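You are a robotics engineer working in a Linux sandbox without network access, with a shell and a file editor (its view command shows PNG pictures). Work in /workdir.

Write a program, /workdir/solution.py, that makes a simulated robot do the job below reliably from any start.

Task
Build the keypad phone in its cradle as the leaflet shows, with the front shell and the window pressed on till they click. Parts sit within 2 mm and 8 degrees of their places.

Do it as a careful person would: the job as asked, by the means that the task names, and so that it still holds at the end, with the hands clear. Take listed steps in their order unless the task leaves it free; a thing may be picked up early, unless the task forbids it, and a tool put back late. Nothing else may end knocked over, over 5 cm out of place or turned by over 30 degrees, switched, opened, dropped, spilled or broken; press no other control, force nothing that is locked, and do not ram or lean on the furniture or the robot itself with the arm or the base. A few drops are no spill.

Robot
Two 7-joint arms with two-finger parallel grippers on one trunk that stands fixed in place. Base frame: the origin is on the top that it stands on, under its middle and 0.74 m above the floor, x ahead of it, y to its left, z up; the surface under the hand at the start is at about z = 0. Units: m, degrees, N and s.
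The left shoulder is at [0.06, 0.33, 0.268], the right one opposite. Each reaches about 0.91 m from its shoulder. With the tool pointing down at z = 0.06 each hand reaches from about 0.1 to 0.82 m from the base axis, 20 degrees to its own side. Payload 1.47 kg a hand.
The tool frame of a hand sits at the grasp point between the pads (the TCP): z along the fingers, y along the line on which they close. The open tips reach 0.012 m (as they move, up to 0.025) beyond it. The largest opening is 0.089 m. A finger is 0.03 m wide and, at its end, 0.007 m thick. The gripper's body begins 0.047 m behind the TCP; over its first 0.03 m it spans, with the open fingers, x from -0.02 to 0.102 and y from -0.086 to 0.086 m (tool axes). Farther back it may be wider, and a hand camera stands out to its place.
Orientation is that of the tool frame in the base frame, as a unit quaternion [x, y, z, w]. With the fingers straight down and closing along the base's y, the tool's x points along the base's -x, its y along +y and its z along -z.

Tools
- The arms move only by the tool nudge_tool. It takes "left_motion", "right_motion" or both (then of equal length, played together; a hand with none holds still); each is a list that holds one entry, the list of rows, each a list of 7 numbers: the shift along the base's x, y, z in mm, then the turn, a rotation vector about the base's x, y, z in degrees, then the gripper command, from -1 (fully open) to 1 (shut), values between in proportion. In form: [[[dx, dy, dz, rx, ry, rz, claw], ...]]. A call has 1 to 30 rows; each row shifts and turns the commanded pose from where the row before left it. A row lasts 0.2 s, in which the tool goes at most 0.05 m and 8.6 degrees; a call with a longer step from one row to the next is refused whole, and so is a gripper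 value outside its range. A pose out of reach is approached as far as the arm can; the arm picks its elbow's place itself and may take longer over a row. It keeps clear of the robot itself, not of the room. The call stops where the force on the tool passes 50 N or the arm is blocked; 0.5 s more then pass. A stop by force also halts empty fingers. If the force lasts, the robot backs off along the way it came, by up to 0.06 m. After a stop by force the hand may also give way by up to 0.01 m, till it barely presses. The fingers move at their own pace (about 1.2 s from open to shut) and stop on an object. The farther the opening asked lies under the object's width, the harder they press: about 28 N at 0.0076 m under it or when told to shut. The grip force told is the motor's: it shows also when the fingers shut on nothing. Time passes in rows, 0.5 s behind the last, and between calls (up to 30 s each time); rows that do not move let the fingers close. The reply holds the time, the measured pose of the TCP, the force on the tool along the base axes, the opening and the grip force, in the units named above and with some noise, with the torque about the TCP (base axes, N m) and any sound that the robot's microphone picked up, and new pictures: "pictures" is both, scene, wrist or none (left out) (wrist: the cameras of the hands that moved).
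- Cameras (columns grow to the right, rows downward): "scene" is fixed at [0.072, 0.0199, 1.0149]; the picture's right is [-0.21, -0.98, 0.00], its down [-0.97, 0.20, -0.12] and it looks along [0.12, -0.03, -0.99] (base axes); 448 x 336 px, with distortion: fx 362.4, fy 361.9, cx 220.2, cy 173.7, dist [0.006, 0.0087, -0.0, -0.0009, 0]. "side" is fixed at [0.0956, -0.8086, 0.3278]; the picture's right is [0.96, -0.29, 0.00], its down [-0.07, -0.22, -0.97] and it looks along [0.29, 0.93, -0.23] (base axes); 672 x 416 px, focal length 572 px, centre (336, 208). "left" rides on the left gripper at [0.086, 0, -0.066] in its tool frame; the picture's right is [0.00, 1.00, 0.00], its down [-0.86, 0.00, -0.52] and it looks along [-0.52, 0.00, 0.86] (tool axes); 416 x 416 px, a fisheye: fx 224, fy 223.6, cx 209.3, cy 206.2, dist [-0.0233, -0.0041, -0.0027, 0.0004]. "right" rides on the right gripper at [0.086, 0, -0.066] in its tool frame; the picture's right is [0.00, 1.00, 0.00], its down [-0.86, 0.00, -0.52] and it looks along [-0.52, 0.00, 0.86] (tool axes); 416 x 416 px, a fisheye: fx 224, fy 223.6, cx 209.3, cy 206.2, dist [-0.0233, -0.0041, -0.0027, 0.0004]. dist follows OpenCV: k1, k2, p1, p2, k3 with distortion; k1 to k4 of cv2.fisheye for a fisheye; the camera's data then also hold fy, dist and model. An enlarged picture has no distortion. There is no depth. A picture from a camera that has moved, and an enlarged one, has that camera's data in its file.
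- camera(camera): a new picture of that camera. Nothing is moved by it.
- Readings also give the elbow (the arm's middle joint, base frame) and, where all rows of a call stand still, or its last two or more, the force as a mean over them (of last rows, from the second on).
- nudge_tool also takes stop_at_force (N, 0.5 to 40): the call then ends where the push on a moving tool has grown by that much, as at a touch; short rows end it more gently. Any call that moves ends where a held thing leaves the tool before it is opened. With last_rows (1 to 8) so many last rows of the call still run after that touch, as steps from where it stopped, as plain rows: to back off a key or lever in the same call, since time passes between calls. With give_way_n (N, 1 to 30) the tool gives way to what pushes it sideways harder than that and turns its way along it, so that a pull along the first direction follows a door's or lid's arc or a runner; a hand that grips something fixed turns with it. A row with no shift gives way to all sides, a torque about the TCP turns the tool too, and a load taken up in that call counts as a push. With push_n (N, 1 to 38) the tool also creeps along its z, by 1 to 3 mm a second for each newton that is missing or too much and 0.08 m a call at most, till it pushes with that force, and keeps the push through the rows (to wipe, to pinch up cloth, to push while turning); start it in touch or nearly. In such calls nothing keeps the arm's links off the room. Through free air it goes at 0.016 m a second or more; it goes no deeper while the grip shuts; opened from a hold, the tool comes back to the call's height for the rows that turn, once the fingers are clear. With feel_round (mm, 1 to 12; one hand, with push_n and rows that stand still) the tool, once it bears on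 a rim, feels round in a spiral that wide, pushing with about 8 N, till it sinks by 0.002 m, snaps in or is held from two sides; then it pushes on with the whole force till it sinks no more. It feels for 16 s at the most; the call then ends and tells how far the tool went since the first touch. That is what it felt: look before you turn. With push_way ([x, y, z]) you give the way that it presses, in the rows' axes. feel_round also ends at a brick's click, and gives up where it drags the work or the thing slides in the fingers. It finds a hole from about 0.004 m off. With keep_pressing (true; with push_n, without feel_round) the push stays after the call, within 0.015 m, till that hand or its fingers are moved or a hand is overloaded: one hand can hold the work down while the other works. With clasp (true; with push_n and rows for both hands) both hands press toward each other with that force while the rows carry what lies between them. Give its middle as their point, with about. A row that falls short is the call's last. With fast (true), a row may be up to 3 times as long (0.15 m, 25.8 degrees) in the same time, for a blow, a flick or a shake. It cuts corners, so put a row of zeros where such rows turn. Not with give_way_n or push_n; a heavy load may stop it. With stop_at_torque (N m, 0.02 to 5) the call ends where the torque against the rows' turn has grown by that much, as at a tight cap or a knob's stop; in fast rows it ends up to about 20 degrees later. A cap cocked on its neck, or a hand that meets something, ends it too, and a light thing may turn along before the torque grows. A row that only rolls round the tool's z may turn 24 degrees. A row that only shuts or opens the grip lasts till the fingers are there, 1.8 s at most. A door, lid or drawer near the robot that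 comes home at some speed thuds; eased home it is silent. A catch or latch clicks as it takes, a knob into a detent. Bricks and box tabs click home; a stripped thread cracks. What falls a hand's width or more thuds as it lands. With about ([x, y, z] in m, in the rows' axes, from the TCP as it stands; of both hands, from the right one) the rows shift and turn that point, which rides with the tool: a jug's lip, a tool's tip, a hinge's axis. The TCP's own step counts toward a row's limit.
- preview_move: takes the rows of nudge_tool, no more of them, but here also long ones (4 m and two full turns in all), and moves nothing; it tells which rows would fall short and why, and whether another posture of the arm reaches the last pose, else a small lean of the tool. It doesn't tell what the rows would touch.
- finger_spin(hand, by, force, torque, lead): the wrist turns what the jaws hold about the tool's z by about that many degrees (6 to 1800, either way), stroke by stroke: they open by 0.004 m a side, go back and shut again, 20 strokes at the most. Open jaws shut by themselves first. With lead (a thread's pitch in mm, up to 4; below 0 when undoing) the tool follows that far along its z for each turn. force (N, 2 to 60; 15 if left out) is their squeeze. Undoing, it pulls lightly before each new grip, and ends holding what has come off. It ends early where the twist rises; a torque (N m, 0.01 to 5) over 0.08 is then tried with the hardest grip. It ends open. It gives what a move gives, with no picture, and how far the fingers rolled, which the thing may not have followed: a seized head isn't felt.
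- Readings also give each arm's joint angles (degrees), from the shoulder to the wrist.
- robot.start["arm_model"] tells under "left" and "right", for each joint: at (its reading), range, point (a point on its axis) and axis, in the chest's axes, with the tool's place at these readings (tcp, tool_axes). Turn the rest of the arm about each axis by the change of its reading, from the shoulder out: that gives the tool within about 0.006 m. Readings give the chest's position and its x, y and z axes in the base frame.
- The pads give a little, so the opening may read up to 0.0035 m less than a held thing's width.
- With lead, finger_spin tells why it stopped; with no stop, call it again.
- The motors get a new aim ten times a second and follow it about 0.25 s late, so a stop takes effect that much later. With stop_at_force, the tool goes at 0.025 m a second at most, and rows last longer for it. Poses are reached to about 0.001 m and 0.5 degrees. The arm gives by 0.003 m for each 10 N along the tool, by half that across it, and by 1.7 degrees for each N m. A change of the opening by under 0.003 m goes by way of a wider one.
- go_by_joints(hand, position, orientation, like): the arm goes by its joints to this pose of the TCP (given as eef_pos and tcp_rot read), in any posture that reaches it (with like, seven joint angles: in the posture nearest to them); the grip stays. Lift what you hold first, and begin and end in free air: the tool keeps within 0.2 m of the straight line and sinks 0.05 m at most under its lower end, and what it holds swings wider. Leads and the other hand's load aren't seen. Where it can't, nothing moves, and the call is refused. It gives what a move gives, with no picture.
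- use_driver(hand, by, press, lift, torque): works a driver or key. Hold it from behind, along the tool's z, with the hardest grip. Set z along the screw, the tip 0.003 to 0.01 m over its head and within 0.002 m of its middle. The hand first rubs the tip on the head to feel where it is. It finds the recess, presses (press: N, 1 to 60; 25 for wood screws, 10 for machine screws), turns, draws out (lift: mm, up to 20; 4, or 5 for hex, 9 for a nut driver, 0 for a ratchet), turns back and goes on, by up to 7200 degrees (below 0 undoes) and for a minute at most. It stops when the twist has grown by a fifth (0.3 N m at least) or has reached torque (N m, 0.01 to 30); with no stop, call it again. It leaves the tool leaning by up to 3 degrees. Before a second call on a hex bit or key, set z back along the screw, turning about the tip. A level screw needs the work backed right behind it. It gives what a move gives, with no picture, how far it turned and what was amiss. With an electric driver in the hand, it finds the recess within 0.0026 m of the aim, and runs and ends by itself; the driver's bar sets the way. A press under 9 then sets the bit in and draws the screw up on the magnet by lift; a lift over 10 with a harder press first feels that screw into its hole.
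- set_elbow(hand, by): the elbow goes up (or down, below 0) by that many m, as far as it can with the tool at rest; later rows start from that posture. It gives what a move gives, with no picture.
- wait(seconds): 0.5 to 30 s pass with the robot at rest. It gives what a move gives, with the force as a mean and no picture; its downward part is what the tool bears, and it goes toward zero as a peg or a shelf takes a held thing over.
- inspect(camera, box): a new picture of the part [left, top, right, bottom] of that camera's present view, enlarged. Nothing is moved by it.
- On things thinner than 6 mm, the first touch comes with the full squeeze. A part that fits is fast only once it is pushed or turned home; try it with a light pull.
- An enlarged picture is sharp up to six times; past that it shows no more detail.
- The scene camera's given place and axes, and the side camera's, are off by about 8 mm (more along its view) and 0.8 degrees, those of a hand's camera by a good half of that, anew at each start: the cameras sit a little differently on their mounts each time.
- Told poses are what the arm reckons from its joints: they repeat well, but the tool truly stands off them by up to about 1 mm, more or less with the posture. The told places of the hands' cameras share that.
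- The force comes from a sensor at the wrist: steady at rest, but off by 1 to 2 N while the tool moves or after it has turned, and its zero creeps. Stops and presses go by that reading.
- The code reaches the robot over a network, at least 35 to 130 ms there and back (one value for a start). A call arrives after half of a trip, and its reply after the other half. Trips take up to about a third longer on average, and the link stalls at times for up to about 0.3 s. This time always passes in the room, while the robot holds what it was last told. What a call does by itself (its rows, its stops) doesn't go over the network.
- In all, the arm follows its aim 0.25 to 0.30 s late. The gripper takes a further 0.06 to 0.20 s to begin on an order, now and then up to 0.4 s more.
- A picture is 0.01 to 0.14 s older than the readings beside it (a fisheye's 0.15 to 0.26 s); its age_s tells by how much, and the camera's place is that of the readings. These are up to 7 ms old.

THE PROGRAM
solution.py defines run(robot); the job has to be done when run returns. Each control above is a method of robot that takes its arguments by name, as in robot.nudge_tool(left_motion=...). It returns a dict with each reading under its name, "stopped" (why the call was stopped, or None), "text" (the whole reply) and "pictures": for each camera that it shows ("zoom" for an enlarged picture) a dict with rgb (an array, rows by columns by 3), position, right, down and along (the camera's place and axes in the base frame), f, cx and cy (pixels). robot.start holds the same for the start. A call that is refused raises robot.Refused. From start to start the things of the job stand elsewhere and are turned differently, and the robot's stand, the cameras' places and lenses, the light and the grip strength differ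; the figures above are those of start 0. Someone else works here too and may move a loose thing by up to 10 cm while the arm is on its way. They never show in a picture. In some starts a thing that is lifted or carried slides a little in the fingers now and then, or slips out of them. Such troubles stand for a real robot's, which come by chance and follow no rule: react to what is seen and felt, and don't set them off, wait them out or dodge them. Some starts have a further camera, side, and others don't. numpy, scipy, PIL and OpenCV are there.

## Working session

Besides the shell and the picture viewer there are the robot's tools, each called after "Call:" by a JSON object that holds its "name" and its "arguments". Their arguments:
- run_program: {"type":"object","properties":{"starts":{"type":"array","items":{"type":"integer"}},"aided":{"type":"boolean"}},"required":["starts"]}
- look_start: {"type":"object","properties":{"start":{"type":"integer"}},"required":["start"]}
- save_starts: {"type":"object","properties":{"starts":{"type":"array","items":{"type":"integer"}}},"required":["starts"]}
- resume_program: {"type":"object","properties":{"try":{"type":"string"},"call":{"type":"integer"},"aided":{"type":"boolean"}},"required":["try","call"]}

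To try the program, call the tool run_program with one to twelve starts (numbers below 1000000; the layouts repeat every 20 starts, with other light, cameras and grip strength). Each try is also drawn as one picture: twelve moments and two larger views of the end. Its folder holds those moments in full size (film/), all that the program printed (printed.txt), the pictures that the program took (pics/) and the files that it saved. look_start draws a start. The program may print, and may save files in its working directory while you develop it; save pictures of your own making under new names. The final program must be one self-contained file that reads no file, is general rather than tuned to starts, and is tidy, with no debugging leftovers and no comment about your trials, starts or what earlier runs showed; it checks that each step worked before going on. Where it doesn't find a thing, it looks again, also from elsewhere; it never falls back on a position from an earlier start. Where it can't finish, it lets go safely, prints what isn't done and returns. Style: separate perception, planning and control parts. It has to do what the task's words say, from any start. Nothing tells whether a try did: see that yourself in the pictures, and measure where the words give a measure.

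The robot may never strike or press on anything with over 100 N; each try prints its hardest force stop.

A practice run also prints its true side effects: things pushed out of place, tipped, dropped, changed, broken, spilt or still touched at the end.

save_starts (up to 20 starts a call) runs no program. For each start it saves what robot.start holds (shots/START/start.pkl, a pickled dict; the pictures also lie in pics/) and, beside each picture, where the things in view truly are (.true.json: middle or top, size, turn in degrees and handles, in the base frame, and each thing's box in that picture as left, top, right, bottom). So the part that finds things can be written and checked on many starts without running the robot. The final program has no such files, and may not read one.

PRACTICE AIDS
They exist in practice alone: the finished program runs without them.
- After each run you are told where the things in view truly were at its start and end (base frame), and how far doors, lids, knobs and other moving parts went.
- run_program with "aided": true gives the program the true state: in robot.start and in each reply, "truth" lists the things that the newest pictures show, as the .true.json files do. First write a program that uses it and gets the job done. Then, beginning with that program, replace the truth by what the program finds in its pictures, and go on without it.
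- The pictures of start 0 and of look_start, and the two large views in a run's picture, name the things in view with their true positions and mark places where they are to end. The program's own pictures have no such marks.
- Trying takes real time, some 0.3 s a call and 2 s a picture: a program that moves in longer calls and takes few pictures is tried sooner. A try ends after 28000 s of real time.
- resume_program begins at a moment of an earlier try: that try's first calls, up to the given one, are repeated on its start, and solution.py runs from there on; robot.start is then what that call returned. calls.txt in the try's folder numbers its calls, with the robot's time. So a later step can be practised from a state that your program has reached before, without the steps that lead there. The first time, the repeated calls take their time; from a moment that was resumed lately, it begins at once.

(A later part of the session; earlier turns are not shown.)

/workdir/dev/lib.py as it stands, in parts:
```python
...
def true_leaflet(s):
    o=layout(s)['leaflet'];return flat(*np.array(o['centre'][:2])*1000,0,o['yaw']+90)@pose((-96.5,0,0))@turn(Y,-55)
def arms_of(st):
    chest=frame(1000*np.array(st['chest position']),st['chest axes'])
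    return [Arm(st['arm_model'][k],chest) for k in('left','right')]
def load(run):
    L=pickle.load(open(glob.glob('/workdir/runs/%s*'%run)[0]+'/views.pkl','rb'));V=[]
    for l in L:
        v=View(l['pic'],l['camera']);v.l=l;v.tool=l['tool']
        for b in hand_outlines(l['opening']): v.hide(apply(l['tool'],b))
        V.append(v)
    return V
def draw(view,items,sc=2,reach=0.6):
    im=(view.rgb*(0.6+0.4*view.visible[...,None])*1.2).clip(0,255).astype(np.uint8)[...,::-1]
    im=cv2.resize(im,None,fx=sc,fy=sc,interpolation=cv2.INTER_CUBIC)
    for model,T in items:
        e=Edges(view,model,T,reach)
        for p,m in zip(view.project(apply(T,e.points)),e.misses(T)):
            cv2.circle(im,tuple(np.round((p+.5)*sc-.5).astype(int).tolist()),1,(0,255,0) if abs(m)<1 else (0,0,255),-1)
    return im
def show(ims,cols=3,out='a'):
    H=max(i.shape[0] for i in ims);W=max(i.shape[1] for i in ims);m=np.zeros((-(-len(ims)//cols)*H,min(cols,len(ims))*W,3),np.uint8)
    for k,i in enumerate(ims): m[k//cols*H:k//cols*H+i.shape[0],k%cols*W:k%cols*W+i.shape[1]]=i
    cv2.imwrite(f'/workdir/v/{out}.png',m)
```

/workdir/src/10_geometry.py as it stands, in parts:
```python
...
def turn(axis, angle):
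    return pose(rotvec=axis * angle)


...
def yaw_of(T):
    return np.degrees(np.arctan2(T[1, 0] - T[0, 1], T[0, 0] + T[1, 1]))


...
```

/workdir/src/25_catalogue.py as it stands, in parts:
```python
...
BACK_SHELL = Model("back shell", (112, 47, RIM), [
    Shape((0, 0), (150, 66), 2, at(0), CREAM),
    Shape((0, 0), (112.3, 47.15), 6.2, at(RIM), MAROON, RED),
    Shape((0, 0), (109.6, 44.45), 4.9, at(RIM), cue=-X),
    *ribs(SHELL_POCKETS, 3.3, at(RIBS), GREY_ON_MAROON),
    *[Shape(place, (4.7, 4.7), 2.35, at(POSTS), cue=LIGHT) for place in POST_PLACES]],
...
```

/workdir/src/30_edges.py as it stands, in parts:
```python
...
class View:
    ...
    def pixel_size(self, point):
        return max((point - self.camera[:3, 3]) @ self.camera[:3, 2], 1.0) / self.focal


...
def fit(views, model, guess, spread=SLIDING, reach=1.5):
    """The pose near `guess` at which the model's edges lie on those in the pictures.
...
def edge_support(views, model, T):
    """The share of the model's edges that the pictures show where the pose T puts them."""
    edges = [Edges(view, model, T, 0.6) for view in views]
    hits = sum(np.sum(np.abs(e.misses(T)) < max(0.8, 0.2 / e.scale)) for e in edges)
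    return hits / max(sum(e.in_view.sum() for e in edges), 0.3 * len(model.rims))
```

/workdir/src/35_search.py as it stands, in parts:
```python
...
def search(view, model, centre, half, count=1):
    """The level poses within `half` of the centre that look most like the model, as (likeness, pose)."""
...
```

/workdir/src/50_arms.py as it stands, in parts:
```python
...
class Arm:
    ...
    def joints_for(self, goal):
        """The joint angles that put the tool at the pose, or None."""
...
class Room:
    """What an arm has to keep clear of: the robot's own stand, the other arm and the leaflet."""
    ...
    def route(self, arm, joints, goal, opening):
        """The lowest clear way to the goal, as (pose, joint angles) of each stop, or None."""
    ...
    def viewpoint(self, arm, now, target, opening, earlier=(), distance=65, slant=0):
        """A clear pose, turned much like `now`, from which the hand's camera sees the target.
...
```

```bash
cd /workdir && cat src/50_arms.py src/55_grasps.py dev/lib.py dev/views.py dev/layouts.py dev/build.py
```

```text
# --------------------------------------------------------------------------------------
# Planning: postures and ways of the arms
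# --------------------------------------------------------------------------------------

WRIST_TO_TOOL = 247
CAMERA_ON_TOOL = (86, 0, -66)
FULL_OPENING = 88.9
FINGER_WIDTH, FINGER_CORNER = 30, 2
LOWEST_TRAVEL = 58              # of the tool; the fingertips then clear all that lies about


def tip_reach(opening):
    """How far the fingertips reach beyond the tool's origin; they open along an arc."""
    return np.interp(opening, (0, 5.9, 17.8, 36, 52.8, 70.7, 88.9), (24.35, 24.75, 24.95, 24.4, 22.2, 18.2, 12.3))


def hand_spheres(opening):
    """Spheres (x, y, z, radius) that hold the fingers, the gripper, its camera and the wrist."""
    fingers = [(0, side * (opening / 2 + out), z, radius) for side in (-1, 1)
               for out, z, radius in ((0, 10, 17), (10, -25, 22), (12, -65, 32))]
    return np.array(fingers + [(86, 0, -72, 24), (55, 0, -95, 20), (-8, 0, -105, 50),
                               (0, 0, -160, 45), (0, 0, -205, 48), (0, 0, -250, 55)], float)


def hand_outlines(opening):
    """The corners of boxes that hold what the hand's camera sees of the hand itself."""
    tip, gap = tip_reach(opening), opening / 2
    boxes = [((-20, 22), (-60, 60), (-80, -45))]
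    for side in (-1, 1):
        boxes += [((-15.5, 15.5), (side * (gap - 0.7), side * (gap + 8)), (tip - 65, tip + 0.5)),
                  ((-9, 9), (side * gap, side * (gap + 14)), (tip - 65, tip - 8)),
                  ((-15.5, 15.5), (side * gap, side * (gap + 40)), (-70, tip - 42))]
    return [np.array(list(itertools.product(*box))) for box in boxes]


class Arm:
    """The kinematics of an arm that keeps its elbow straight above the line to its wrist."""

    def __init__(self, model, chest):
        self.readings = np.array(model["at"], float)
        self.low, self.high = np.array(model["range"], float).T + [[4], [-4]]
        self.low[5], self.high[5] = 10, 135          # the wrist neither straight nor folded up
        self.points = apply(chest, 1000 * np.array(model["point"]))
        self.axes = unit(np.array(model["axis"], float)) @ chest[:3, :3].T
        self.tool = chest @ frame(1000 * np.array(model["tcp"]), model["tool_axes"])
        self.shoulder = self.points[0]

    def placed(self, joints):
        """The joints' axes, a point on each, and the tool's pose."""
        T, axes, points = np.eye(4), [], []
        for axis, point, angle in zip(self.axes, self.points, joints - self.readings):
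            step = turn(axis, angle)
            step[:3, 3] = point - step[:3, :3] @ point
            T = T @ step
            axes.append(T[:3, :3] @ axis)
            points.append(apply(T, point))
        return np.array(axes), np.array(points), T @ self.tool

    def joints_for(self, goal):
        """The joint angles that put the tool at the pose, or None."""
        x, y, _ = apply(goal, -WRIST_TO_TOOL * Z) - self.shoulder
        sense, azimuth = np.sign(self.axes[0, 2]), np.degrees(np.arctan2(y, x))
        roll = sense * (azimuth - yaw_of(goal @ FINGERS_DOWN)) - 180
        joints, free = np.array([sense * azimuth, 0, 0, 125, 0, 55, roll]), [0, 1, 3, 4, 5, 6]
        for _ in range(25):
            axes, points, tool = self.placed(joints)
            error = difference(goal, tool) * (1, 1, 1, 5, 5, 5)
            if np.linalg.norm(error) < 0.2:
                joints[6] = wrap(joints[6])
                return joints if np.all((joints > self.low) & (joints < self.high)) else None
            jacobian = np.c_[np.radians(np.cross(axes, tool[:3, 3] - points)), 5 * axes][free]
            step = np.linalg.solve(jacobian @ jacobian.T + 0.05 * np.eye(6), jacobian @ error)
            joints[free] += step * min(1, 25 / np.abs(step).max())
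        return None

    def spheres(self, joints, opening):
        """Spheres that hold the upper arm and forearm, spheres that hold the hand, and the tool's pose."""
        axes, points, tool = self.placed(joints)
        elbow, wrist = points[3], points[4]
        crook = wrist + axes[4] * ((elbow - wrist) @ axes[4])
        links = np.vstack([np.linspace(points[1], points[2], 5), elbow, np.linspace(crook, wrist, 6)])
        hand = hand_spheres(opening)
        hand[:, :3] = apply(tool, hand[:, :3])
        return np.c_[links, (100, 95, 85, 85, 85, 95, 70, 70, 70, 70, 66, 62)], hand, tool


def prism_distance(points, centre, size, radius, bottom, top):
    sideways = Shape(centre, size, radius, []).distance(points)
    upward = np.maximum(bottom - points[:, 2], points[:, 2] - top)
    return np.hypot(np.maximum(sideways, 0), np.maximum(upward, 0))


class Room:
    """What an arm has to keep clear of: the robot's own stand, the other arm and the leaflet."""

    CAMERA_STAND = [((0, 0), (110, 110), 55, 0, 80), ((-25, 0), (210, 56), 5, 82, 114),
                    ((-25, 0), (70, 40), 20, 110, 250), ((-90, 0), (130, 40), 20, 250, 700)]

    def __init__(self, arms):
        self.arms, self.leaflet = arms, None
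        self.fixtures = self.CAMERA_STAND + [(arm.shoulder[:2], (width, width), width / 2, 0, top)
                                             for arm in arms for width, top in ((130, 14), (104, 330))]
        self.parked = {arm: np.concatenate(arm.spheres(arm.joints_for(self.parking(arm)), 40)[:2]) for arm in arms}

    @staticmethod
    def parking(arm):
        """A pose high before the arm's own shoulder, out of the other arm's way."""
        x, y, z = arm.shoulder
        return flat(x + 200, y, z + 250, -90 * np.sign(y)) @ FINGERS_DOWN

    def leaflet_distance(self, points):
        """How far the points are from the leaflet and its stand, or from where it may be until it is found."""
        if self.leaflet is None:
            return np.maximum(380 - points[:, 0], points[:, 2] - 270)
        local = apply(inverse(self.leaflet), points)
        beyond = np.c_[local[:, 2], np.abs(local[:, 1]) - LEAFLET_SIZE[1] / 2, local[:, 0] - LEAFLET_SIZE[0]]
        return np.linalg.norm(np.maximum(beyond, 0), axis=1) - 4

    def distance(self, points):
        """How far the points are from all that stands still."""
        return np.min([self.leaflet_distance(points), *(prism_distance(points, *f) for f in self.fixtures)], axis=0)

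    def is_clear(self, arm, joints, opening, margin=4, lowest=-np.inf):
        """Whether the arm touches nothing in this posture and keeps its elbow in."""
        links, hand, tool = arm.spheres(joints, opening)
        outward = links[:, 1] * np.sign(arm.shoulder[1])
        if tool[2, 3] < lowest or outward.max() > max(outward[0] + 95, outward[-1]):
            return False
        moving = np.r_[links[4:], hand]
        other = next(spheres for owner, spheres in self.parked.items() if owner is not arm)
        to_other = np.linalg.norm(moving[:, None, :3] - other[:, :3], axis=2) - other[:, 3]
        gaps = np.minimum(self.distance(moving[:, :3]), to_other.min(axis=1)) - moving[:, 3]
        return gaps.min() > margin and np.min(hand[6:, 2] - hand[6:, 3]) > 20 + margin

    def posture(self, arm, goal, opening):
        """Joint angles at which the arm reaches the pose and touches nothing, or None."""
        joints = arm.joints_for(goal)
        return joints if joints is not None and self.is_clear(arm, joints, opening) else None

    def route(self, arm, joints, goal, opening):
        """The lowest clear way to the goal, as (pose, joint angles) of each stop, or None."""
        start, last = arm.placed(joints)[2], self.posture(arm, goal, opening)
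        if last is None:
            return None
        stops = [(start, joints), (goal, last)]
        lowest = min(LOWEST_TRAVEL, start[2, 3] - 2, goal[2, 3] - 2)

        @functools.cache
        def passable(a, b):
            first, second = stops[a][1], stops[b][1]
            way = np.linspace(first, second, 3 + int(np.max(np.abs(second - first) / (2, 2, 2, 2, 4, 4, 10))))
            return all(self.is_clear(arm, between, opening, 0, lowest) for between in way[1:-1])

        if passable(0, 1):
            return stops[1:]
        for T in self.detours(arm, start, arm.placed((joints + last) / 2)[2], goal):
            between = self.posture(arm, T, opening)
            if between is not None:
                stops.append((T, between))

        def effort(way):
            return (sum(np.linalg.norm(stops[a][1] - stops[b][1]) + 20 for a, b in zip(way, way[1:]))
                    + 2 * max(stops[k][0][2, 3] for k in way))

        ways = [(0, *via, 1) for count in (1, 2) for via in itertools.permutations(range(2, len(stops)), count)]
        for way in sorted(ways, key=effort):
            if passable(*way[-2:]) and all(passable(a, b) for a, b in zip(way, way[1:])):
                return [stops[k] for k in way[1:]]
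        return None

    @staticmethod
    def detours(arm, start, halfway, goal):
        """Poses to go by: above the ends, halfway, and in the free middle of the table."""
        level = max((start[2, 3] + goal[2, 3]) / 2, LOWEST_TRAVEL + 15)
        for lift in (0, 30, 120, 260):
            yield moved(halfway, Z * (level + lift - halfway[2, 3]))
            for end in (start, goal):
                yield moved(end, Z * (lift + 15))
                for y in (0, 0.6 * arm.shoulder[1]):
                    yield flat(290, y, level + lift, yaw_of(end @ FINGERS_DOWN)) @ FINGERS_DOWN

    def viewpoint(self, arm, now, target, opening, earlier=(), distance=65, slant=0):
        """A clear pose, turned much like `now`, from which the hand's camera sees the target.

        It looks from about `slant` degrees off straight above, and from another side than
        the `earlier` views did.
        """
        choices = []
        for yaw, pitch, ahead, farther in itertools.product(
                range(-180, 180, 30), (0, -15, 20, 40), (115, 85, 45, 0), (0, 45, 130)):
            T = (flat(*target, yaw_of(now @ FINGERS_DOWN) + yaw) @ FINGERS_DOWN @ turn(Y, pitch)
                 @ pose((-ahead, 0, -distance - farther)))
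            ray = unit(apply(T, CAMERA_ON_TOOL) - target)
            if T[2, 3] > LOWEST_TRAVEL and all(angle_between(ray, view.camera[:3, 3] - target) > 35 for view in earlier):
                choices.append((abs(yaw) / 6 + abs(pitch) + farther / 2 + abs(angle_between(ray, Z) * np.sign(ray[:2] @ T[:2, 0]) - slant), T))
        choices.sort(key=lambda choice: choice[0])
        return next((T for _, T in choices if self.posture(arm, T, opening) is not None), None)
# --------------------------------------------------------------------------------------
# Planning: grasps
# --------------------------------------------------------------------------------------

ROOM_TO_PICK, ROOM_TO_RELEASE = 6, 4        # how much wider than a part the fingers open


class Relief:
    """The height of everything near a place, widened by a margin."""

    HALF, STEP = 80, 0.5

    def __init__(self, centre, things, margin):
        points = grid(centre, self.HALF, self.STEP)
        self.corner, self.heights = points[0, 0], np.zeros(points.shape[:2])
        for model, T in things.items():
            if np.linalg.norm(T[:2, 3] - centre[:2]) < model.radius + 1.5 * self.HALF:
                for solid in model.solids:
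                    top = T @ pose(Z * solid.profile[0][1])
                    local = (points - top[:2, 3]) @ np.linalg.pinv(top[:2, :2]).T
                    heights = np.where(solid.distance(local) < margin, local @ top[2, :2] + top[2, 3], 0)
                    self.heights = np.maximum(self.heights, heights)

    def headroom(self, points):
        """How far the points can sink before one of them touches."""
        index = np.clip(np.round((points[:, :2] - self.corner) / self.STEP).astype(int), 0, len(self.heights) - 1)
        return np.min(points[:, 2] - self.heights[index[:, 0], index[:, 1]])


def finger_sweep(shut, opening):
    """Points on the fingers' ends and edges, in the tool's frame, between two openings."""
    half = FINGER_WIDTH / 2
    across = np.linspace(-half, half, 31)
    rounding = FINGER_CORNER - np.sqrt(FINGER_CORNER ** 2 - np.maximum(np.abs(across) - half + FINGER_CORNER, 0) ** 2)
    outline = [*zip(across, rounding), *itertools.product((-half, half), np.arange(3, 25, 1.5))]
    return np.array([(x, side * y, tip_reach(shut) - back) for x, back in outline for side in (-1, 1)
                     for y in np.linspace(shut / 2, opening / 2 + (7 if back < 10 else 12), 9)])


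@dataclass
class Grasp:
    """A way to take a part: the tool's pose in the part's frame, and the openings before and after.

    With a `goal`, the grasp can also set the part into its seat at that pose, from `drop` above it.
    """
    tool: np.ndarray
    opening: float
    width: float
    cost: float
    goal: np.ndarray = None
    drop: float = 0.0


def pinch(model, T, heading):
    """For level fingers turned by `heading` from the part's yaw: a frame between the highest
    points that they would pinch, and how wide the part is between them."""
    level = flat(*apply(T, model.top), yaw_of(T) + heading)
    corners = apply(inverse(level) @ T, model.corners)
    low, high = corners[:, 1].min(), corners[:, 1].max()
    height = min(0, corners[corners[:, 1] < low + 0.8, 2].max(), corners[corners[:, 1] > high - 0.8, 2].max())
    return level @ pose((0, (low + high) / 2, height)), high - low


def grasps(model, T, others, seat, below):
    """The ways to take the part that lies at T among `others`, the best first.

    `below` holds what lies round its seat.
    """
    here, there = Relief(T[:3, 3], others, 1.2), Relief(seat[:3, 3], below, 0.8)
    seats = [seat @ turn(Z, yaw) for yaw in range(0, 360, model.symmetry)]
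    deep = max(3.4, model.size[2] / 2)
    found = []
    for heading in range(0, 360, 15 if model.radius < 35 else 90):
        middle, span = pinch(model, T, heading)
        width, askew = model.size[1 - round(heading / 90) % 2], abs(wrap(heading, 90))
        if span > 70 or askew > 30:
            continue
        closing = finger_sweep(width, span + ROOM_TO_PICK)
        releasing = finger_sweep(width, width + ROOM_TO_RELEASE)
        for pitch in (0, 8, -8, 15, -15, 22, -22, 32, 45):
            rough, fitting = [], [[] for _ in seats]
            for offset in np.r_[0, np.outer((-1, 1), (2, 4, 6, 8, 9, 10, 11, 12, 13)).ravel()]:
                tool = middle @ FINGERS_DOWN @ turn(Y, pitch) @ pose((offset, 0, -tip_reach(width)))
                room = here.headroom(apply(tool, closing))
                depth = min(deep, max(room - 0.8, min(room, 1.5)))
                if depth < 0.7:
                    continue
                cost = (offset / 9) ** 2 + abs(pitch) / 15 + askew / 10 + 0.5 * (width > min(model.size[:2]))
                rough.append(Grasp(inverse(T) @ moved(tool, -Z * depth), span + ROOM_TO_PICK, width,
                                   cost + 2 * (deep - depth) + 4 * max(2.6 - depth, 0) + 7))
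                if askew == 0 and tilt_of(T) < 3 and abs(pitch) < 20:
                    for choices, goal in zip(fitting, seats):
                        free = there.headroom(apply(goal @ inverse(T) @ tool, releasing))
                        bite = min(depth, max(free, 2.6))
                        drop = max(bite - free, 0)
                        choices.append(Grasp(inverse(T) @ moved(tool, -Z * bite), span + ROOM_TO_PICK, width,
                                             cost + deep - bite + 4 * max(2.6 - bite, 0) + drop, goal, drop))
            found += [min(choices, key=lambda g: g.cost) for choices in (rough, *fitting) if choices]
    return sorted(found, key=lambda g: g.cost)


def free_places(model, things, room, near):
    """Places on the bare table with room all round for the part, the nearest first."""
    points = grid(near, 300, 20).reshape(-1, 2)
    points = np.c_[points, np.zeros(len(points))]
    gaps = [room.distance(points) - 60]
    gaps += [solid.distance(apply(inverse(T), points)) for other, T in things.items() for solid in other.solids]
    shortfall = model.radius + 25 - np.min(gaps, axis=0)
    order = np.argsort(np.linalg.norm(points - near, axis=1) + 20 * np.maximum(shortfall, 0))
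    return points[order[shortfall[order] < 18]]
import glob,sys,pickle,time
sys.path.insert(0,'/workdir/dev')
for f in sorted(glob.glob('/workdir/src/*.py')): exec(compile(open(f).read(),f,'exec'))
from layouts import layout
np.set_printoptions(suppress=True,linewidth=200,precision=2)
def true_leaflet(s):
    o=layout(s)['leaflet'];return flat(*np.array(o['centre'][:2])*1000,0,o['yaw']+90)@pose((-96.5,0,0))@turn(Y,-55)
def arms_of(st):
    chest=frame(1000*np.array(st['chest position']),st['chest axes'])
    return [Arm(st['arm_model'][k],chest) for k in('left','right')]
def load(run):
    L=pickle.load(open(glob.glob('/workdir/runs/%s*'%run)[0]+'/views.pkl','rb'));V=[]
    for l in L:
        v=View(l['pic'],l['camera']);v.l=l;v.tool=l['tool']
        for b in hand_outlines(l['opening']): v.hide(apply(l['tool'],b))
        V.append(v)
    return V
def draw(view,items,sc=2,reach=0.6):
    im=(view.rgb*(0.6+0.4*view.visible[...,None])*1.2).clip(0,255).astype(np.uint8)[...,::-1]
    im=cv2.resize(im,None,fx=sc,fy=sc,interpolation=cv2.INTER_CUBIC)
    for model,T in items:
        e=Edges(view,model,T,reach)
        for p,m in zip(view.project(apply(T,e.points)),e.misses(T)):
            cv2.circle(im,tuple(np.round((p+.5)*sc-.5).astype(int).tolist()),1,(0,255,0) if abs(m)<1 else (0,0,255),-1)
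    return im
def show(ims,cols=3,out='a'):
    H=max(i.shape[0] for i in ims);W=max(i.shape[1] for i in ims);m=np.zeros((-(-len(ims)//cols)*H,min(cols,len(ims))*W,3),np.uint8)
    for k,i in enumerate(ims): m[k//cols*H:k//cols*H+i.shape[0],k%cols*W:k%cols*W+i.shape[1]]=i
    cv2.imwrite(f'/workdir/v/{out}.png',m)
import sys,pickle,cv2,numpy as np,glob
# views.py run ids... (a-b ranges) ; out v/a.png
run=glob.glob('/workdir/runs/%s*'%sys.argv[1])[0]
L=pickle.load(open(run+'/views.pkl','rb'));ids=[]
for a in sys.argv[2:]:
    if '-' in a: x,y=a.split('-');ids+=range(int(x),min(int(y)+1,len(L)))
    else: ids.append(int(a))
cols=min(len(ids),4 if len(ids)<=12 else 6);S=416 if len(ids)<=4 else 330 if len(ids)<=12 else 260
m=np.zeros((-(-len(ids)//cols)*S,cols*S,3),np.uint8)
    im=cv2.resize(L[i]['pic']['rgb'][...,::-1],(S,S),interpolation=cv2.INTER_AREA);cv2.putText(im,str(i),(3,14),0,.5,(0,255,255))
    m[k//cols*S:k//cols*S+S,k%cols*S:k%cols*S+S]=im
cv2.imwrite('/workdir/v/a.png',m)
import json,pickle,glob
def layout(s):
    out={}
    for f in sorted(glob.glob(f'/workdir/shots/{s%20}/pics/*.true.json')):
        for o in json.load(open(f))['things']:
            key=o['name']
            if key=='parts board': key+=' R' if o['size'][1]>0.18 else ' L'
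            out.setdefault(key,o)
    return out
if __name__=='__main__':
    for s in range(20):
        L=layout(s);d=pickle.load(open(f'/workdir/shots/{s}/start.pkl','rb'))
        f=lambda n:'%d,%d,%d/%d'%(*[round(c*1000) for c in L[n]['centre']],L[n]['yaw'])+('t%d'%L[n]['tilt'] if L[n]['tilt'] else '') if n in L else '--'
        print(s,' | '.join(k[:4]+' '+f(n) for k,n in [('sh','back shell'),('mot','vibration motor'),('cam','camera module'),('spk','loudspeaker'),('ant','antenna block'),('bat','grey battery'),('ear','earpiece'),('mb','main board'),('fs','front shell'),('L','parts board L'),('R','parts board R'),('leaf','leaflet')]))
        print('    ',[round(x*1000) for x in d['left_eef_pos']],[round(x*1000) for x in d['right_eef_pos']],d['chest position'],d['chest axes'][0], set(L)-{'back shell','vibration motor','camera module','loudspeaker','antenna block','grey battery','earpiece','main board','front shell','parts board L','parts board R','leaflet','key mat','small display','display window'})
import glob,sys
parts=[open(f).read().strip('\n') for f in sorted(glob.glob('/workdir/src/*.py'))]
parts+=[open(f'/workdir/dev/{n}.py').read() for n in sys.argv[1:]]
open('/workdir/solution.py','w').write('\n\n\n'.join(parts).rstrip('\n')+'\n')
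```

Call:
{"name": "run_program", "arguments": {"starts": [22,38,40,25], "aided": true}}

```text
start 22: the program crashed; ended at 150 s after 100 calls; force stops 0; side effects: none; picture: runs/012_start22/film.png
truly, at the start (base frame, m): antenna block middle [0.212, 0.087, 0.003], turned 8.0 degrees; loudspeaker middle [0.415, 0.213, 0.003], turned 120.0 degrees; camera module middle [0.311, 0.231, 0.003], turned -140.0 degrees; vibration motor middle [0.348, 0.01, 0.003], turned -134.0 degrees; grey battery middle [0.219, 0.152, 0.003], turned 95.0 degrees; main board middle [0.292, 0.37, 0.013], turned -78.0 degrees; key mat middle [0.258, -0.193, 0.015], turned -65.0 degrees; small display middle [0.222, -0.116, 0.014], turned -65.0 degrees; earpiece middle [0.233, 0.04, 0.002], turned 60.0 degrees; front shell middle [0.355, -0.105, 0.011], turned -65.0 degrees; display window middle [0.282, -0.094, 0.013], turned -65.0 degrees; leaflet middle [0.559, 0.106, 0.133], turned -85.0 degrees; parts board middle [0.297, -0.131, 0.006], turned -65.0 degrees; back shell middle [0.293, 0.12, 0.018], turned -90.0 degrees; parts board middle [0.245, 0.36, 0.006], turned -78.0 degrees; connector bracket middle [0.365, -0.349, 0.007], turned -90.0 degrees
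truly, at the end (base frame, m): antenna block middle [0.212, 0.087, 0.003], turned 8.0 degrees; loudspeaker middle [0.415, 0.213, 0.003], turned 120.0 degrees; camera module middle [0.311, 0.231, 0.003], turned -140.0 degrees; vibration motor middle [0.348, 0.01, 0.003], turned -134.0 degrees; grey battery middle [0.219, 0.152, 0.003], turned 95.0 degrees; main board middle [0.292, 0.37, 0.013], turned -78.0 degrees; key mat middle [0.258, -0.193, 0.015], turned -65.0 degrees; small display middle [0.222, -0.116, 0.014], turned -65.0 degrees; earpiece middle [0.233, 0.04, 0.002], turned 60.0 degrees; front shell middle [0.355, -0.105, 0.011], turned -65.0 degrees; display window middle [0.282, -0.094, 0.013], turned -65.0 degrees; parts board middle [0.245, 0.36, 0.006], turned -78.0 degrees; back shell middle [0.293, 0.12, 0.018], turned -90.0 degrees; leaflet middle [0.559, 0.106, 0.133], turned -85.0 degrees
w 9 t=58]
calibrated left 5 0.8297994269340975 [-1.14 -1.67  0.   -0.17 -0.41  0.39] [-1.59 -2.37  1.58 -0.05 -0.05 -0.37]
touch 12.328813559322032
   [view 10 t=79]
   [view 11 t=82]
   [view 12 t=85]
   [view 13 t=89]
   [view 14 t=92]
   [view 15 t=95]
calibrated right 6 0.7895240373116479 [-3.57 -3.08  0.   -0.09 -0.57  0.58] [-1.88 -2.13  0.79 -0.01  0.03 -0.33]
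touch 12.62881355932203
   [view 16 t=112]
   [view 17 t=120]
   [view 18 t=123]
   [view 19 t=126]
   [view 20 t=128]
   [view 21 t=132]
   [view 22 t=144]
   [view 23 t=150]
Traceback (most recent call last):
  File "solution.py", line 957, in swing
    self.reply = self.robot.go_by_joints(
                 ~~~~~~~~~~~~~~~~~~~~~~~^
Refused: it found no way there; nothing moved

The above exception was the direct cause of the following exception:

Traceback (most recent call last):
  File "solution.py", line 1277, in run
    try: go(robot)
         ~~^^^^^^^
  File "solution.py", line 1285, in go
    j.survey();print('time',time.time()-t0)
    ~~~~~~~~^^
  File "solution.py", line 1076, in survey
    self.sight(np.array([x, shell[1, 3] + side * y, 0]), 110, distance=250, slant=12)
    ~~~~~~~~~~^^^^^^^^^^^^^^^^^^^^^^^^^^^^^^^^^^^^^^^^^^^^^^^^^^^^^^^^^^^^^^^^^^^^^^^
  File "solution.py", line 1047, in sight
    return self.look(hand, target, radius, **how)
           ~~~~~~~~~^^^^^^^^^^^^^^^^^^^^^^^^^^^^^
  File "solution.py", line 1040, in look
    hand.travel(goal)
    ~~~~~~~~~~~^^^^^^
  File "solution.py", line 973, in travel
    self.swing(*stop)
    ~~~~~~~~~~^^^^^^^
  File "solution.py", line 961, in swing
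    raise Mishap(f"the {self.side} arm refused a move: {refusal}") from refusal
<run_path>.Mishap: the left arm refused a move: it found no way there; nothing moved

start 38: the program crashed; ended at 138 s after 103 calls; force stops 0; side effects: none; picture: runs/012_start38/film.png
truly, at the start (base frame, m): loudspeaker middle [0.221, 0.096, 0.003], turned 63.0 degrees; grey battery middle [0.377, -0.016, 0.003], turned -116.0 degrees; main board middle [0.278, 0.24, 0.013], turned -100.0 degrees; key mat middle [0.193, -0.26, 0.015], turned -88.0 degrees; small display middle [0.191, -0.175, 0.014], turned -88.0 degrees; front shell middle [0.317, -0.217, 0.011], turned -88.0 degrees; display window middle [0.255, -0.178, 0.013], turned -88.0 degrees; leaflet middle [0.58, 0.122, 0.133], turned -93.0 degrees; parts board middle [0.254, -0.218, 0.006], turned -88.0 degrees; back shell middle [0.293, 0.02, 0.018], turned -90.0 degrees; parts board middle [0.231, 0.249, 0.006], turned -100.0 degrees; connector bracket middle [0.365, -0.449, 0.007], turned -90.0 degrees
truly, at the end (base frame, m): antenna block middle [0.304, 0.28, 0.008], turned -4.0 degrees; loudspeaker middle [0.221, 0.096, 0.003], turned 63.0 degrees; camera module middle [0.441, 0.197, 0.003], turned -123.0 degrees; vibration motor middle [0.371, 0.181, 0.003], turned 0.0 degrees; grey battery middle [0.377, -0.016, 0.003], turned -116.0 degrees; main board middle [0.278, 0.24, 0.013], turned -100.0 degrees; key mat middle [0.193, -0.26, 0.015], turned -88.0 degrees; small display middle [0.191, -0.175, 0.014], turned -88.0 degrees; front shell middle [0.317, -0.217, 0.011], turned -88.0 degrees; display window middle [0.255, -0.178, 0.013], turned -88.0 degrees; back shell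 middle [0.293, 0.02, 0.018], turned -90.0 degrees; parts board middle [0.231, 0.249, 0.006], turned -100.0 degrees; leaflet middle [0.58, 0.122, 0.133], turned -93.0 degrees; parts board middle [0.254, -0.218, 0.006], turned -88.0 degrees
11 t=64]
   [view 12 t=66]
   [view 13 t=70]
calibrated right 6 0.8247196489517309 [-7.93  0.7   0.   -0.27 -0.26  0.17] [-1.22  8.56 -4.55 -0.09  0.02 -0.19]
touch 12.228813559322031
   [view 14 t=92]
   [view 15 t=94]
   [view 16 t=97]
   [view 17 t=101]
   [view 18 t=103]
   [view 19 t=107]
calibrated left 6 0.856384262611634 [-5.63  1.27  0.    0.21 -0.6  -0.27] [-0.72  8.79 -4.99 -0.04 -0.18 -0.17]
touch 12.528813559322035
   [view 20 t=123]
   [view 21 t=126]
   [view 22 t=128]
   [view 23 t=131]
   [view 24 t=134]
   [view 25 t=137]
Traceback (most recent call last):
  File "solution.py", line 957, in swing
    self.reply = self.robot.go_by_joints(
                 ~~~~~~~~~~~~~~~~~~~~~~~^
Refused: it found no way there; nothing moved

The above exception was the direct cause of the following exception:

Traceback (most recent call last):
  File "solution.py", line 1277, in run
    try: go(robot)
         ~~^^^^^^^
  File "solution.py", line 1285, in go
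    j.survey();print('time',time.time()-t0)
    ~~~~~~~~^^
  File "solution.py", line 1076, in survey
    self.sight(np.array([x, shell[1, 3] + side * y, 0]), 110, distance=250, slant=12)
    ~~~~~~~~~~^^^^^^^^^^^^^^^^^^^^^^^^^^^^^^^^^^^^^^^^^^^^^^^^^^^^^^^^^^^^^^^^^^^^^^^
  File "solution.py", line 1047, in sight
    return self.look(hand, target, radius, **how)
           ~~~~~~~~~^^^^^^^^^^^^^^^^^^^^^^^^^^^^^
  File "solution.py", line 1040, in look
    hand.travel(goal)
    ~~~~~~~~~~~^^^^^^
  File "solution.py", line 973, in travel
    self.swing(*stop)
    ~~~~~~~~~~^^^^^^^
  File "solution.py", line 961, in swing
    raise Mishap(f"the {self.side} arm refused a move: {refusal}") from refusal
<run_path>.Mishap: the left arm refused a move: it found no way there; nothing moved

start 40: the program crashed; ended at 162 s after 115 calls; force stops 0; side effects: none; picture: runs/012_start40/film.png
truly, at the start (base frame, m): antenna block middle [0.173, 0.205, 0.008], turned -176.0 degrees; loudspeaker middle [0.439, 0.012, 0.003], turned 139.0 degrees; camera module middle [0.416, 0.05, 0.003], turned -154.0 degrees; vibration motor middle [0.365, 0.181, 0.003], turned 127.0 degrees; grey battery middle [0.296, 0.31, 0.006], turned -142.0 degrees; main board middle [0.293, 0.21, 0.013], turned -87.0 degrees; key mat middle [0.21, -0.256, 0.015], turned -105.0 degrees; small display middle [0.233, -0.174, 0.014], turned -105.0 degrees; earpiece middle [0.405, -0.031, 0.002], turned -145.0 degrees; front shell middle [0.341, -0.25, 0.011], turned -105.0 degrees; display window middle [0.293, -0.196, 0.013], turned -105.0 degrees; parts board middle [0.281, -0.234, 0.006], turned -105.0 degrees; leaflet middle [0.58, 0.022, 0.133], turned -86.0 degrees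; parts board middle [0.245, 0.208, 0.006], turned -87.0 degrees; back shell middle [0.293, 0.02, 0.018], turned -90.0 degrees; connector bracket middle [0.365, -0.449, 0.007], turned -90.0 degrees
truly, at the end (base frame, m): antenna block middle [0.173, 0.205, 0.008], turned -176.0 degrees; loudspeaker middle [0.439, 0.012, 0.003], turned 139.0 degrees; camera module middle [0.416, 0.05, 0.003], turned -154.0 degrees; vibration motor middle [0.365, 0.181, 0.003], turned 127.0 degrees; grey battery middle [0.296, 0.31, 0.006], turned -142.0 degrees; main board middle [0.293, 0.21, 0.013], turned -87.0 degrees; key mat middle [0.21, -0.256, 0.015], turned -105.0 degrees; small display middle [0.233, -0.174, 0.014], turned -105.0 degrees; earpiece middle [0.405, -0.031, 0.002], turned -145.0 degrees; front shell middle [0.341, -0.25, 0.011], turned -105.0 degrees; display window middle [0.293, -0.196, 0.013], turned -105.0 degrees; parts board middle [0.245, 0.208, 0.006], turned -87.0 degrees
=80]
   [view 15 t=82]
   [view 16 t=86]
calibrated right 6 0.8471824259789876 [ 2.18  1.7   0.   -0.24 -0.26  0.34] [-2.15 -1.09 -9.66  0.02  0.   -0.33]
touch 12.228813559322031
   [view 17 t=108]
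   [view 18 t=110]
   [view 19 t=114]
   [view 20 t=118]
   [view 21 t=120]
   [view 22 t=124]
calibrated left 6 0.8567335243553008 [-3.18  1.79  0.    0.01  0.08 -0.06] [-1.8  -1.2   0.06  0.    0.02 -0.24]
touch 12.528813559322035
   [view 23 t=140]
   [view 24 t=143]
   [view 25 t=146]
   [view 26 t=149]
   [view 27 t=152]
   [view 28 t=155]
Traceback (most recent call last):
  File "solution.py", line 957, in swing
    self.reply = self.robot.go_by_joints(
                 ~~~~~~~~~~~~~~~~~~~~~~~^
Refused: it found no way there; nothing moved

The above exception was the direct cause of the following exception:

Traceback (most recent call last):
  File "solution.py", line 1277, in run
    try: go(robot)
         ~~^^^^^^^
  File "solution.py", line 1285, in go
    j.survey();print('time',time.time()-t0)
    ~~~~~~~~^^
  File "solution.py", line 1076, in survey
    self.sight(np.array([x, shell[1, 3] + side * y, 0]), 110, distance=250, slant=12)
    ~~~~~~~~~~^^^^^^^^^^^^^^^^^^^^^^^^^^^^^^^^^^^^^^^^^^^^^^^^^^^^^^^^^^^^^^^^^^^^^^^
  File "solution.py", line 1047, in sight
    return self.look(hand, target, radius, **how)
           ~~~~~~~~~^^^^^^^^^^^^^^^^^^^^^^^^^^^^^
  File "solution.py", line 1040, in look
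    hand.travel(goal)
    ~~~~~~~~~~~^^^^^^
  File "solution.py", line 973, in travel
    self.swing(*stop)
    ~~~~~~~~~~^^^^^^^
  File "solution.py", line 961, in swing
    raise Mishap(f"the {self.side} arm refused a move: {refusal}") from refusal
<run_path>.Mishap: the left arm refused a move: it found no way there; nothing moved

start 25: the program crashed; ended at 146 s after 103 calls; force stops 0; side effects: none; picture: runs/012_start25/film.png
truly, at the start (base frame, m): antenna block middle [0.252, 0.237, 0.008], turned 3.0 degrees; loudspeaker middle [0.298, 0.182, 0.007], turned -154.0 degrees; camera module middle [0.195, 0.271, 0.008], turned -169.0 degrees; vibration motor middle [0.143, 0.05, 0.003], turned 168.0 degrees; grey battery middle [0.379, -0.018, 0.003], turned -160.0 degrees; main board middle [0.316, 0.287, 0.013], turned -64.0 degrees; key mat middle [0.304, -0.297, 0.015], turned -58.0 degrees; small display middle [0.259, -0.225, 0.014], turned -58.0 degrees; earpiece middle [0.153, 0.021, 0.002], turned -67.0 degrees; front shell middle [0.389, -0.197, 0.011], turned -58.0 degrees; display window middle [0.316, -0.195, 0.013], turned -58.0 degrees; parts board middle [0.272, 0.266, 0.006], turned -64.0 degrees; back shell middle [0.293, 0.02, 0.018], turned -90.0 degrees; leaflet middle [0.611, -0.035, 0.133], turned -83.0 degrees; parts board middle [0.335, -0.23, 0.006], turned -58.0 degrees; connector bracket middle [0.365, -0.449, 0.007], turned -90.0 degrees
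truly, at the end (base frame, m): antenna block middle [0.252, 0.237, 0.008], turned 3.0 degrees; loudspeaker middle [0.298, 0.182, 0.007], turned -154.0 degrees; grey battery middle [0.379, -0.018, 0.003], turned -160.0 degrees; main board middle [0.316, 0.287, 0.013], turned -64.0 degrees; key mat middle [0.304, -0.297, 0.015], turned -58.0 degrees; small display middle [0.259, -0.225, 0.014], turned -58.0 degrees; front shell middle [0.389, -0.197, 0.011], turned -58.0 degrees; display window middle [0.316, -0.195, 0.013], turned -58.0 degrees; parts board middle [0.272, 0.266, 0.006], turned -64.0 degrees
1 t=64]
   [view 12 t=66]
   [view 13 t=70]
calibrated right 6 0.8822827125119389 [ 2.39  1.36  0.   -0.09 -0.34 -0.53] [-2.91 -1.49 -2.2  -0.13  0.02  0.59]
touch 12.328813559322032
   [view 14 t=92]
   [view 15 t=95]
   [view 16 t=99]
   [view 17 t=103]
   [view 18 t=105]
   [view 19 t=108]
calibrated left 6 0.7813097514340345 [-2.29  3.17  0.   -0.05 -0.14  0.54] [-1.76 -1.36  0.96 -0.03  0.18  0.63]
touch 12.828813559322032
   [view 20 t=125]
   [view 21 t=128]
   [view 22 t=131]
   [view 23 t=133]
   [view 24 t=137]
   [view 25 t=140]
Traceback (most recent call last):
  File "solution.py", line 957, in swing
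    self.reply = self.robot.go_by_joints(
                 ~~~~~~~~~~~~~~~~~~~~~~~^
Refused: it found no way there; nothing moved

The above exception was the direct cause of the following exception:

Traceback (most recent call last):
  File "solution.py", line 1277, in run
    try: go(robot)
         ~~^^^^^^^
  File "solution.py", line 1285, in go
    j.survey();print('time',time.time()-t0)
    ~~~~~~~~^^
  File "solution.py", line 1076, in survey
    self.sight(np.array([x, shell[1, 3] + side * y, 0]), 110, distance=250, slant=12)
    ~~~~~~~~~~^^^^^^^^^^^^^^^^^^^^^^^^^^^^^^^^^^^^^^^^^^^^^^^^^^^^^^^^^^^^^^^^^^^^^^^
  File "solution.py", line 1047, in sight
    return self.look(hand, target, radius, **how)
           ~~~~~~~~~^^^^^^^^^^^^^^^^^^^^^^^^^^^^^
  File "solution.py", line 1040, in look
    hand.travel(goal)
    ~~~~~~~~~~~^^^^^^
  File "solution.py", line 973, in travel
    self.swing(*stop)
    ~~~~~~~~~~^^^^^^^
  File "solution.py", line 961, in swing
    raise Mishap(f"the {self.side} arm refused a move: {refusal}") from refusal
<run_path>.Mishap: the left arm refused a move: it found no way there; nothing moved
```

```bash
cd /workdir && ls runs/012_start38; tail -n 5 runs/012_start38/calls.txt | cut -c1-400; tail -n 4 runs/012_start22/calls.txt | cut -c1-400; tail -n 4 runs/012_start40/calls.txt | cut -c1-400; grep -v Traceback runs/012_start40/printed.txt | head -30; grep -h "leaflet\|cradle" runs/012*/printed.txt
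```

```text
calls.txt
film
film.png
pics
printed.txt
solution.py
views.pkl
98 134.2 s wait
99 134.2 s inspect
100 136.3 s go_by_joints
101 137.3 s wait
102 137.4 s inspect
96 146.1 s go_by_joints
97 148.6 s go_by_joints
98 149.7 s wait
99 149.8 s inspect
111 154.2 s go_by_joints
112 155.3 s wait
113 155.4 s inspect
114 161.5 s go_by_joints
   [view 0 t=16]
cradle 0.9346693 [290.    23.86  12.  ] 90.0
   [view 1 t=19]
cradle [np.float64(0.3825214899713467), np.float64(0.37249283667621774)] [np.float64(90.13600513514054), np.float64(-89.93271682605896)]
   [view 2 t=24]
cradle 0.73003304 [290.   217.58  12.  ] 90.0
   [view 3 t=28]
cradle [np.float64(0.1504297994269341), np.float64(0.16332378223495703)] [np.float64(91.1830173808852), np.float64(-88.98084566293038)]
   [view 4 t=34]
cradle 0.72236687 [ 279.16 -495.21   12.  ] 90.0
   [view 5 t=39]
cradle [np.float64(0.13753581661891118), np.float64(0.14183381088825214)] [np.float64(90.25762312511516), np.float64(-89.73190075715404)]
   [view 6 t=44]
cradle 0.90141934 [296.51  24.2   12.  ] 90.0
   [view 7 t=48]
cradle [np.float64(0.23065902578796563), np.float64(0.3495702005730659)] [np.float64(91.6653447096334), np.float64(-89.40975038461487)]
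   [view 8 t=51]
cradle 0.95110875 [294.34  14.84  12.  ] 90.0
   [view 9 t=54]
cradle [np.float64(0.20487106017191978), np.float64(0.7879656160458453)] [np.float64(91.4975180317113), np.float64(-89.6952213721029)]
   [view 10 t=59]
leaflet 55.42991389026024 [486.95  13.13   0.  ] 4.500000000000001
   [view 11 t=68]
   [view 12 t=71]
   [view 13 t=75]
   [view 14 t=80]
   [view 15 t=82]
   [view 16 t=86]
calibrated right 6 0.8471824259789876 [ 2.18  1.7   0.   -0.24 -0.26  0.34] [-2.15 -1.09 -9.66  0.02  0.   -0.33]
touch 12.228813559322031
cradle 0.917306 [294.34 123.63  12.  ] 90.0
cradle [np.float64(0.3467048710601719), np.float64(0.47707736389684813)] [np.float64(90.37486176044457), np.float64(-89.6604477128814)]
cradle 0.82776207 [296.51 124.31  12.  ] 90.0
cradle [np.float64(0.5358166189111748), np.float64(0.6260744985673352)] [np.float64(90.28128315042756), np.float64(-89.70488091700497)]
leaflet 39.81852213500593 [462.77 106.37   0.  ] 4.500000000000001
cradle 0.93422425 [287.83  23.86  12.  ] 90.0
cradle [np.float64(0.336676217765043), np.float64(0.33954154727793695)] [np.float64(90.59580767545111), np.float64(-89.40703897474931)]
cradle 0.7520824 [311.69 293.49  12.  ] 114.00000000000001
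cradle [np.float64(0.2134670487106017), np.float64(0.16332378223495703)] [np.float64(116.51855555530148), np.float64(-65.1109472771787)]
cradle 0.6955147 [ 274.82 -497.38   12.  ] 90.0
cradle 0.8953084 [294.34  19.86  12.  ] 90.0
cradle [np.float64(0.22206303724928367), np.float64(0.9040114613180515)] [np.float64(90.71073250622113), np.float64(-90.57809599813234)]
leaflet 54.271561811781154 [519.37 -50.82   0.  ] 6.000000000000001
cradle 0.93582636 [292.17  30.37  12.  ] 90.0
cradle [np.float64(0.330945558739255), np.float64(0.37392550143266473)] [np.float64(89.74689332235343), np.float64(-90.43038434025037)]
cradle 0.78721225 [279.16 256.62  12.  ] 78.0
cradle [np.float64(0.25644699140401145), np.float64(0.2822349570200573)] [np.float64(79.27510137780413), np.float64(-100.72459898158891)]
cradle 0.68582 [ 316.03 -228.42   12.  ] 90.0
cradle 0.9025707 [294.34  13.36  12.  ] 90.0
cradle [np.float64(0.2521489971346705), np.float64(0.7936962750716332)] [np.float64(90.37758393657971), np.float64(-89.86869531223907)]
leaflet 48.72853026416116 [485.88 115.08   0.  ] -3.0000000000000004
cradle 0.9346693 [290.    23.86  12.  ] 90.0
cradle [np.float64(0.3825214899713467), np.float64(0.37249283667621774)] [np.float64(90.13600513514054), np.float64(-89.93271682605896)]
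cradle 0.73003304 [290.   217.58  12.  ] 90.0
cradle [np.float64(0.1504297994269341), np.float64(0.16332378223495703)] [np.float64(91.1830173808852), np.float64(-88.98084566293038)]
cradle 0.72236687 [ 279.16 -495.21   12.  ] 90.0
cradle [np.float64(0.13753581661891118), np.float64(0.14183381088825214)] [np.float64(90.25762312511516), np.float64(-89.73190075715404)]
cradle 0.90141934 [296.51  24.2   12.  ] 90.0
cradle [np.float64(0.23065902578796563), np.float64(0.3495702005730659)] [np.float64(91.6653447096334), np.float64(-89.40975038461487)]
cradle 0.95110875 [294.34  14.84  12.  ] 90.0
cradle [np.float64(0.20487106017191978), np.float64(0.7879656160458453)] [np.float64(91.4975180317113), np.float64(-89.6952213721029)]
leaflet 55.42991389026024 [486.95  13.13   0.  ] 4.500000000000001
```

```bash
cd /workdir && python3 dev/views.py 012_start40 0-10 23-28
```

```text
(no output)
```

View /workdir/v/a.png

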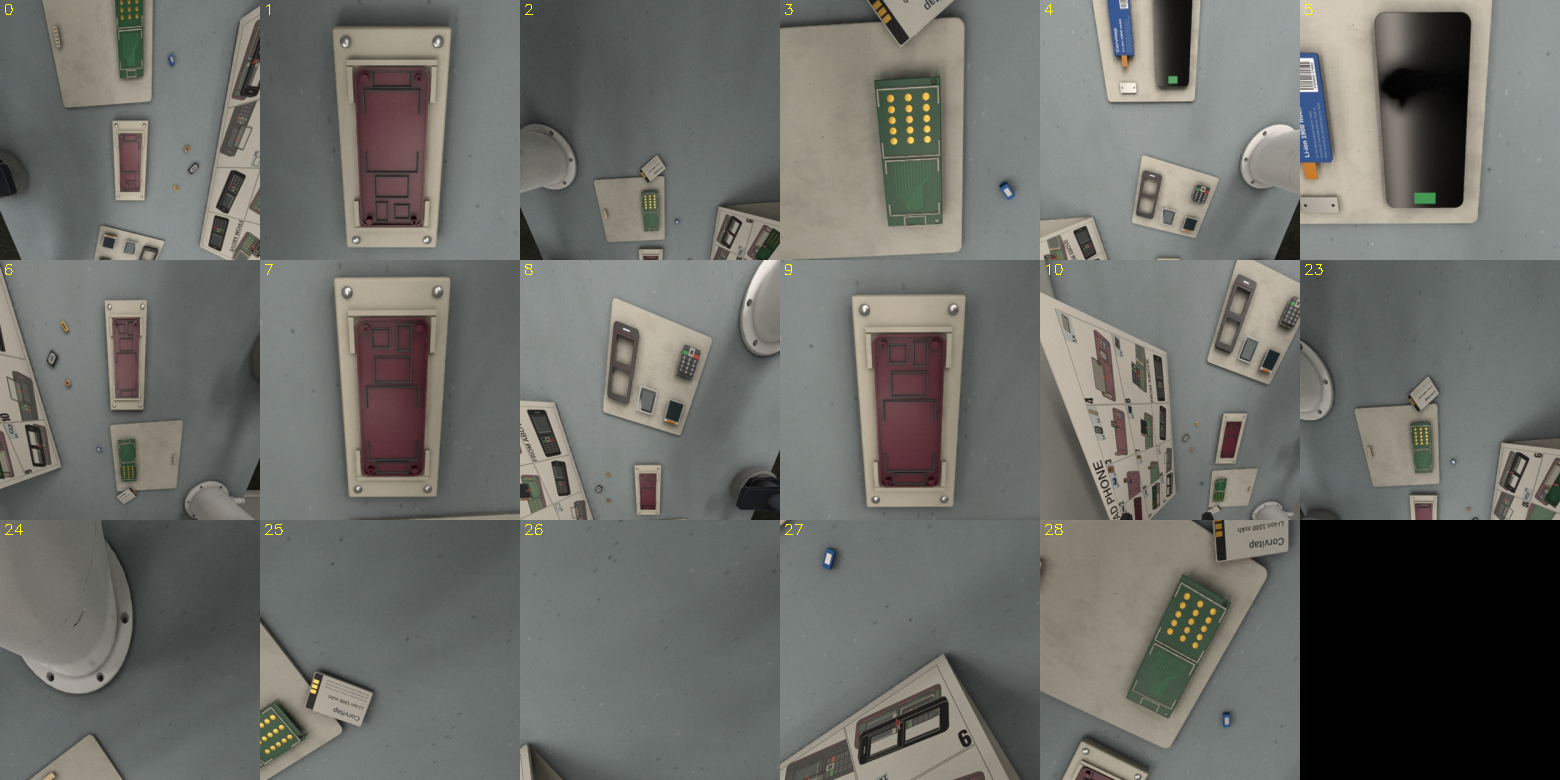

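```bash
cd /workdir && cat > /tmp/a.py <<'E'
exec(open('/workdir/dev/lib.py').read())
for run,s,cy in(('012_start40',0,20),('012_start38',18,20),('012_start22',2,120),('012_start25',5,20)):
    V=load(run);st=pickle.load(open(f'/workdir/shots/{s}/start.pkl','rb'));A=arms_of(st);R=Room(A);R.leaflet=true_leaflet(s)
    a=A[0];T=V[-1].tool;j=a.joints_for(T)
    g=R.viewpoint(a,T,np.array([130,cy+170,0.]),60,distance=250,slant=12)
    print(run,'from',T[:3,3],j)
    for P,q in R.route(a,j,g,60): print('  ',P[:3,3],P[:3,2],P[:3,0],q)
V=load('012_start40');ims=[]
for k in(1,7,9):
    v=V[k];rough=search(v,BACK_SHELL,v.l['centre'],25)[0][1]
    for yaw in(0,180):
        T=fit([v],BACK_SHELL,rough@turn(Z,yaw),(20,20,5,0,0,5),3);print(k,rough[:3,3],T[:3,3],yaw_of(T),edge_support([v],BACK_SHELL,T),v.pixel_size(T[:3,3]))
        if yaw_of(T)<0: ims.append(draw(v,[(BACK_SHELL,T)],1))
show(ims)
E
python3 /tmp/a.py
```

```text
012_start40 from [300.  190.8 249.7] [ 29.98 -40.14   0.   147.7    0.12  72.43 150.62]
   [299.93 190.84 384.67] [-0. -0. -1.] [-0.51  0.86 -0.  ] [ 29.96 -37.32   0.   123.77   0.12  93.53 150.65]
   [243.31 248.93 369.83] [-0. -0. -1.] [ 1.    0.01 -0.  ] [ 23.69 -52.86   0.   133.95   0.07  98.9   24.37]
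   [186.34 290.26 250.  ] [ 0.  0. -1.] [-0.49 -0.87 -0.  ] [  17.43  -77.77    0.    161.35    0.01   96.41 -101.89]
012_start38 from [323.7 142.1 250.2] [ 35.59 -29.69   0.   140.9   -0.12  68.8  155.89]
   [323.7  142.1  385.19] [ 0.  0. -1.] [-0.5   0.86  0.  ] [ 35.6  -28.52   0.   117.87  -0.11  90.66 155.86]
   [187.06 289.85 385.  ] [ 0.  0. -1.] [-0.5  -0.87 -0.  ] [  17.63  -63.84    0.    134.34    0.    109.51 -102.11]
   [187.06 289.85 250.  ] [ 0.  0. -1.] [-0.5  -0.87 -0.  ] [  17.63  -77.59    0.    161.32    0.     96.27 -102.11]
012_start22 from [309.4 297.2 330.1] [  7.5  -44.75   0.   136.99   0.02  87.91  97.5 ]
   [203.61 332.5  250.  ] [ 0.  0. -1.] [-0.87 -0.5  -0.  ] [  -0.94  -74.67    0.    160.75   -0.     93.91 -150.94]
012_start25 from [300.1 191.7 250.3] [ 29.93 -40.21   0.   147.62   0.    72.58 149.42]
   [300.03 191.74 385.27] [ 0. -0. -1.] [-0.49  0.87 -0.  ] [ 29.93 -37.33   0.   123.65   0.    93.66 149.42]
   [244.42 248.52 370.13] [ 0. -0. -1.] [ 1.   -0.01  0.  ] [ 23.79 -52.6    0.   133.77   0.    98.82  23.29]
   [188.39 289.07 250.  ] [ 0.  0. -1.] [-0.51 -0.86 -0.  ] [  17.66  -77.11    0.    161.2     0.     95.9  -102.85]
1 [292.17  23.86  12.  ] [290.91  26.18  18.55] 90.13600513514054 0.3825214899713467 0.4261804941198225
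1 [292.17  23.86  12.  ] [291.2   25.21  16.78] -89.93271682605896 0.37249283667621774 0.429412917482144
7 [294.34  17.69  12.  ] [294.77  17.76  12.9 ] 91.6653447096334 0.23065902578796563 0.4277046711280404
7 [294.34  17.69  12.  ] [294.93  18.38   7.95] -89.40975038461487 0.3495702005730659 0.4349686550911298
9 [294.34  17.01  12.  ] [294.95  16.87  12.48] 91.4975180317113 0.20487106017191978 0.4358117621294293
9 [294.34  17.01  12.  ] [294.95  21.13   1.31] -89.6952213721029 0.7879656160458453 0.4545407827060773
```

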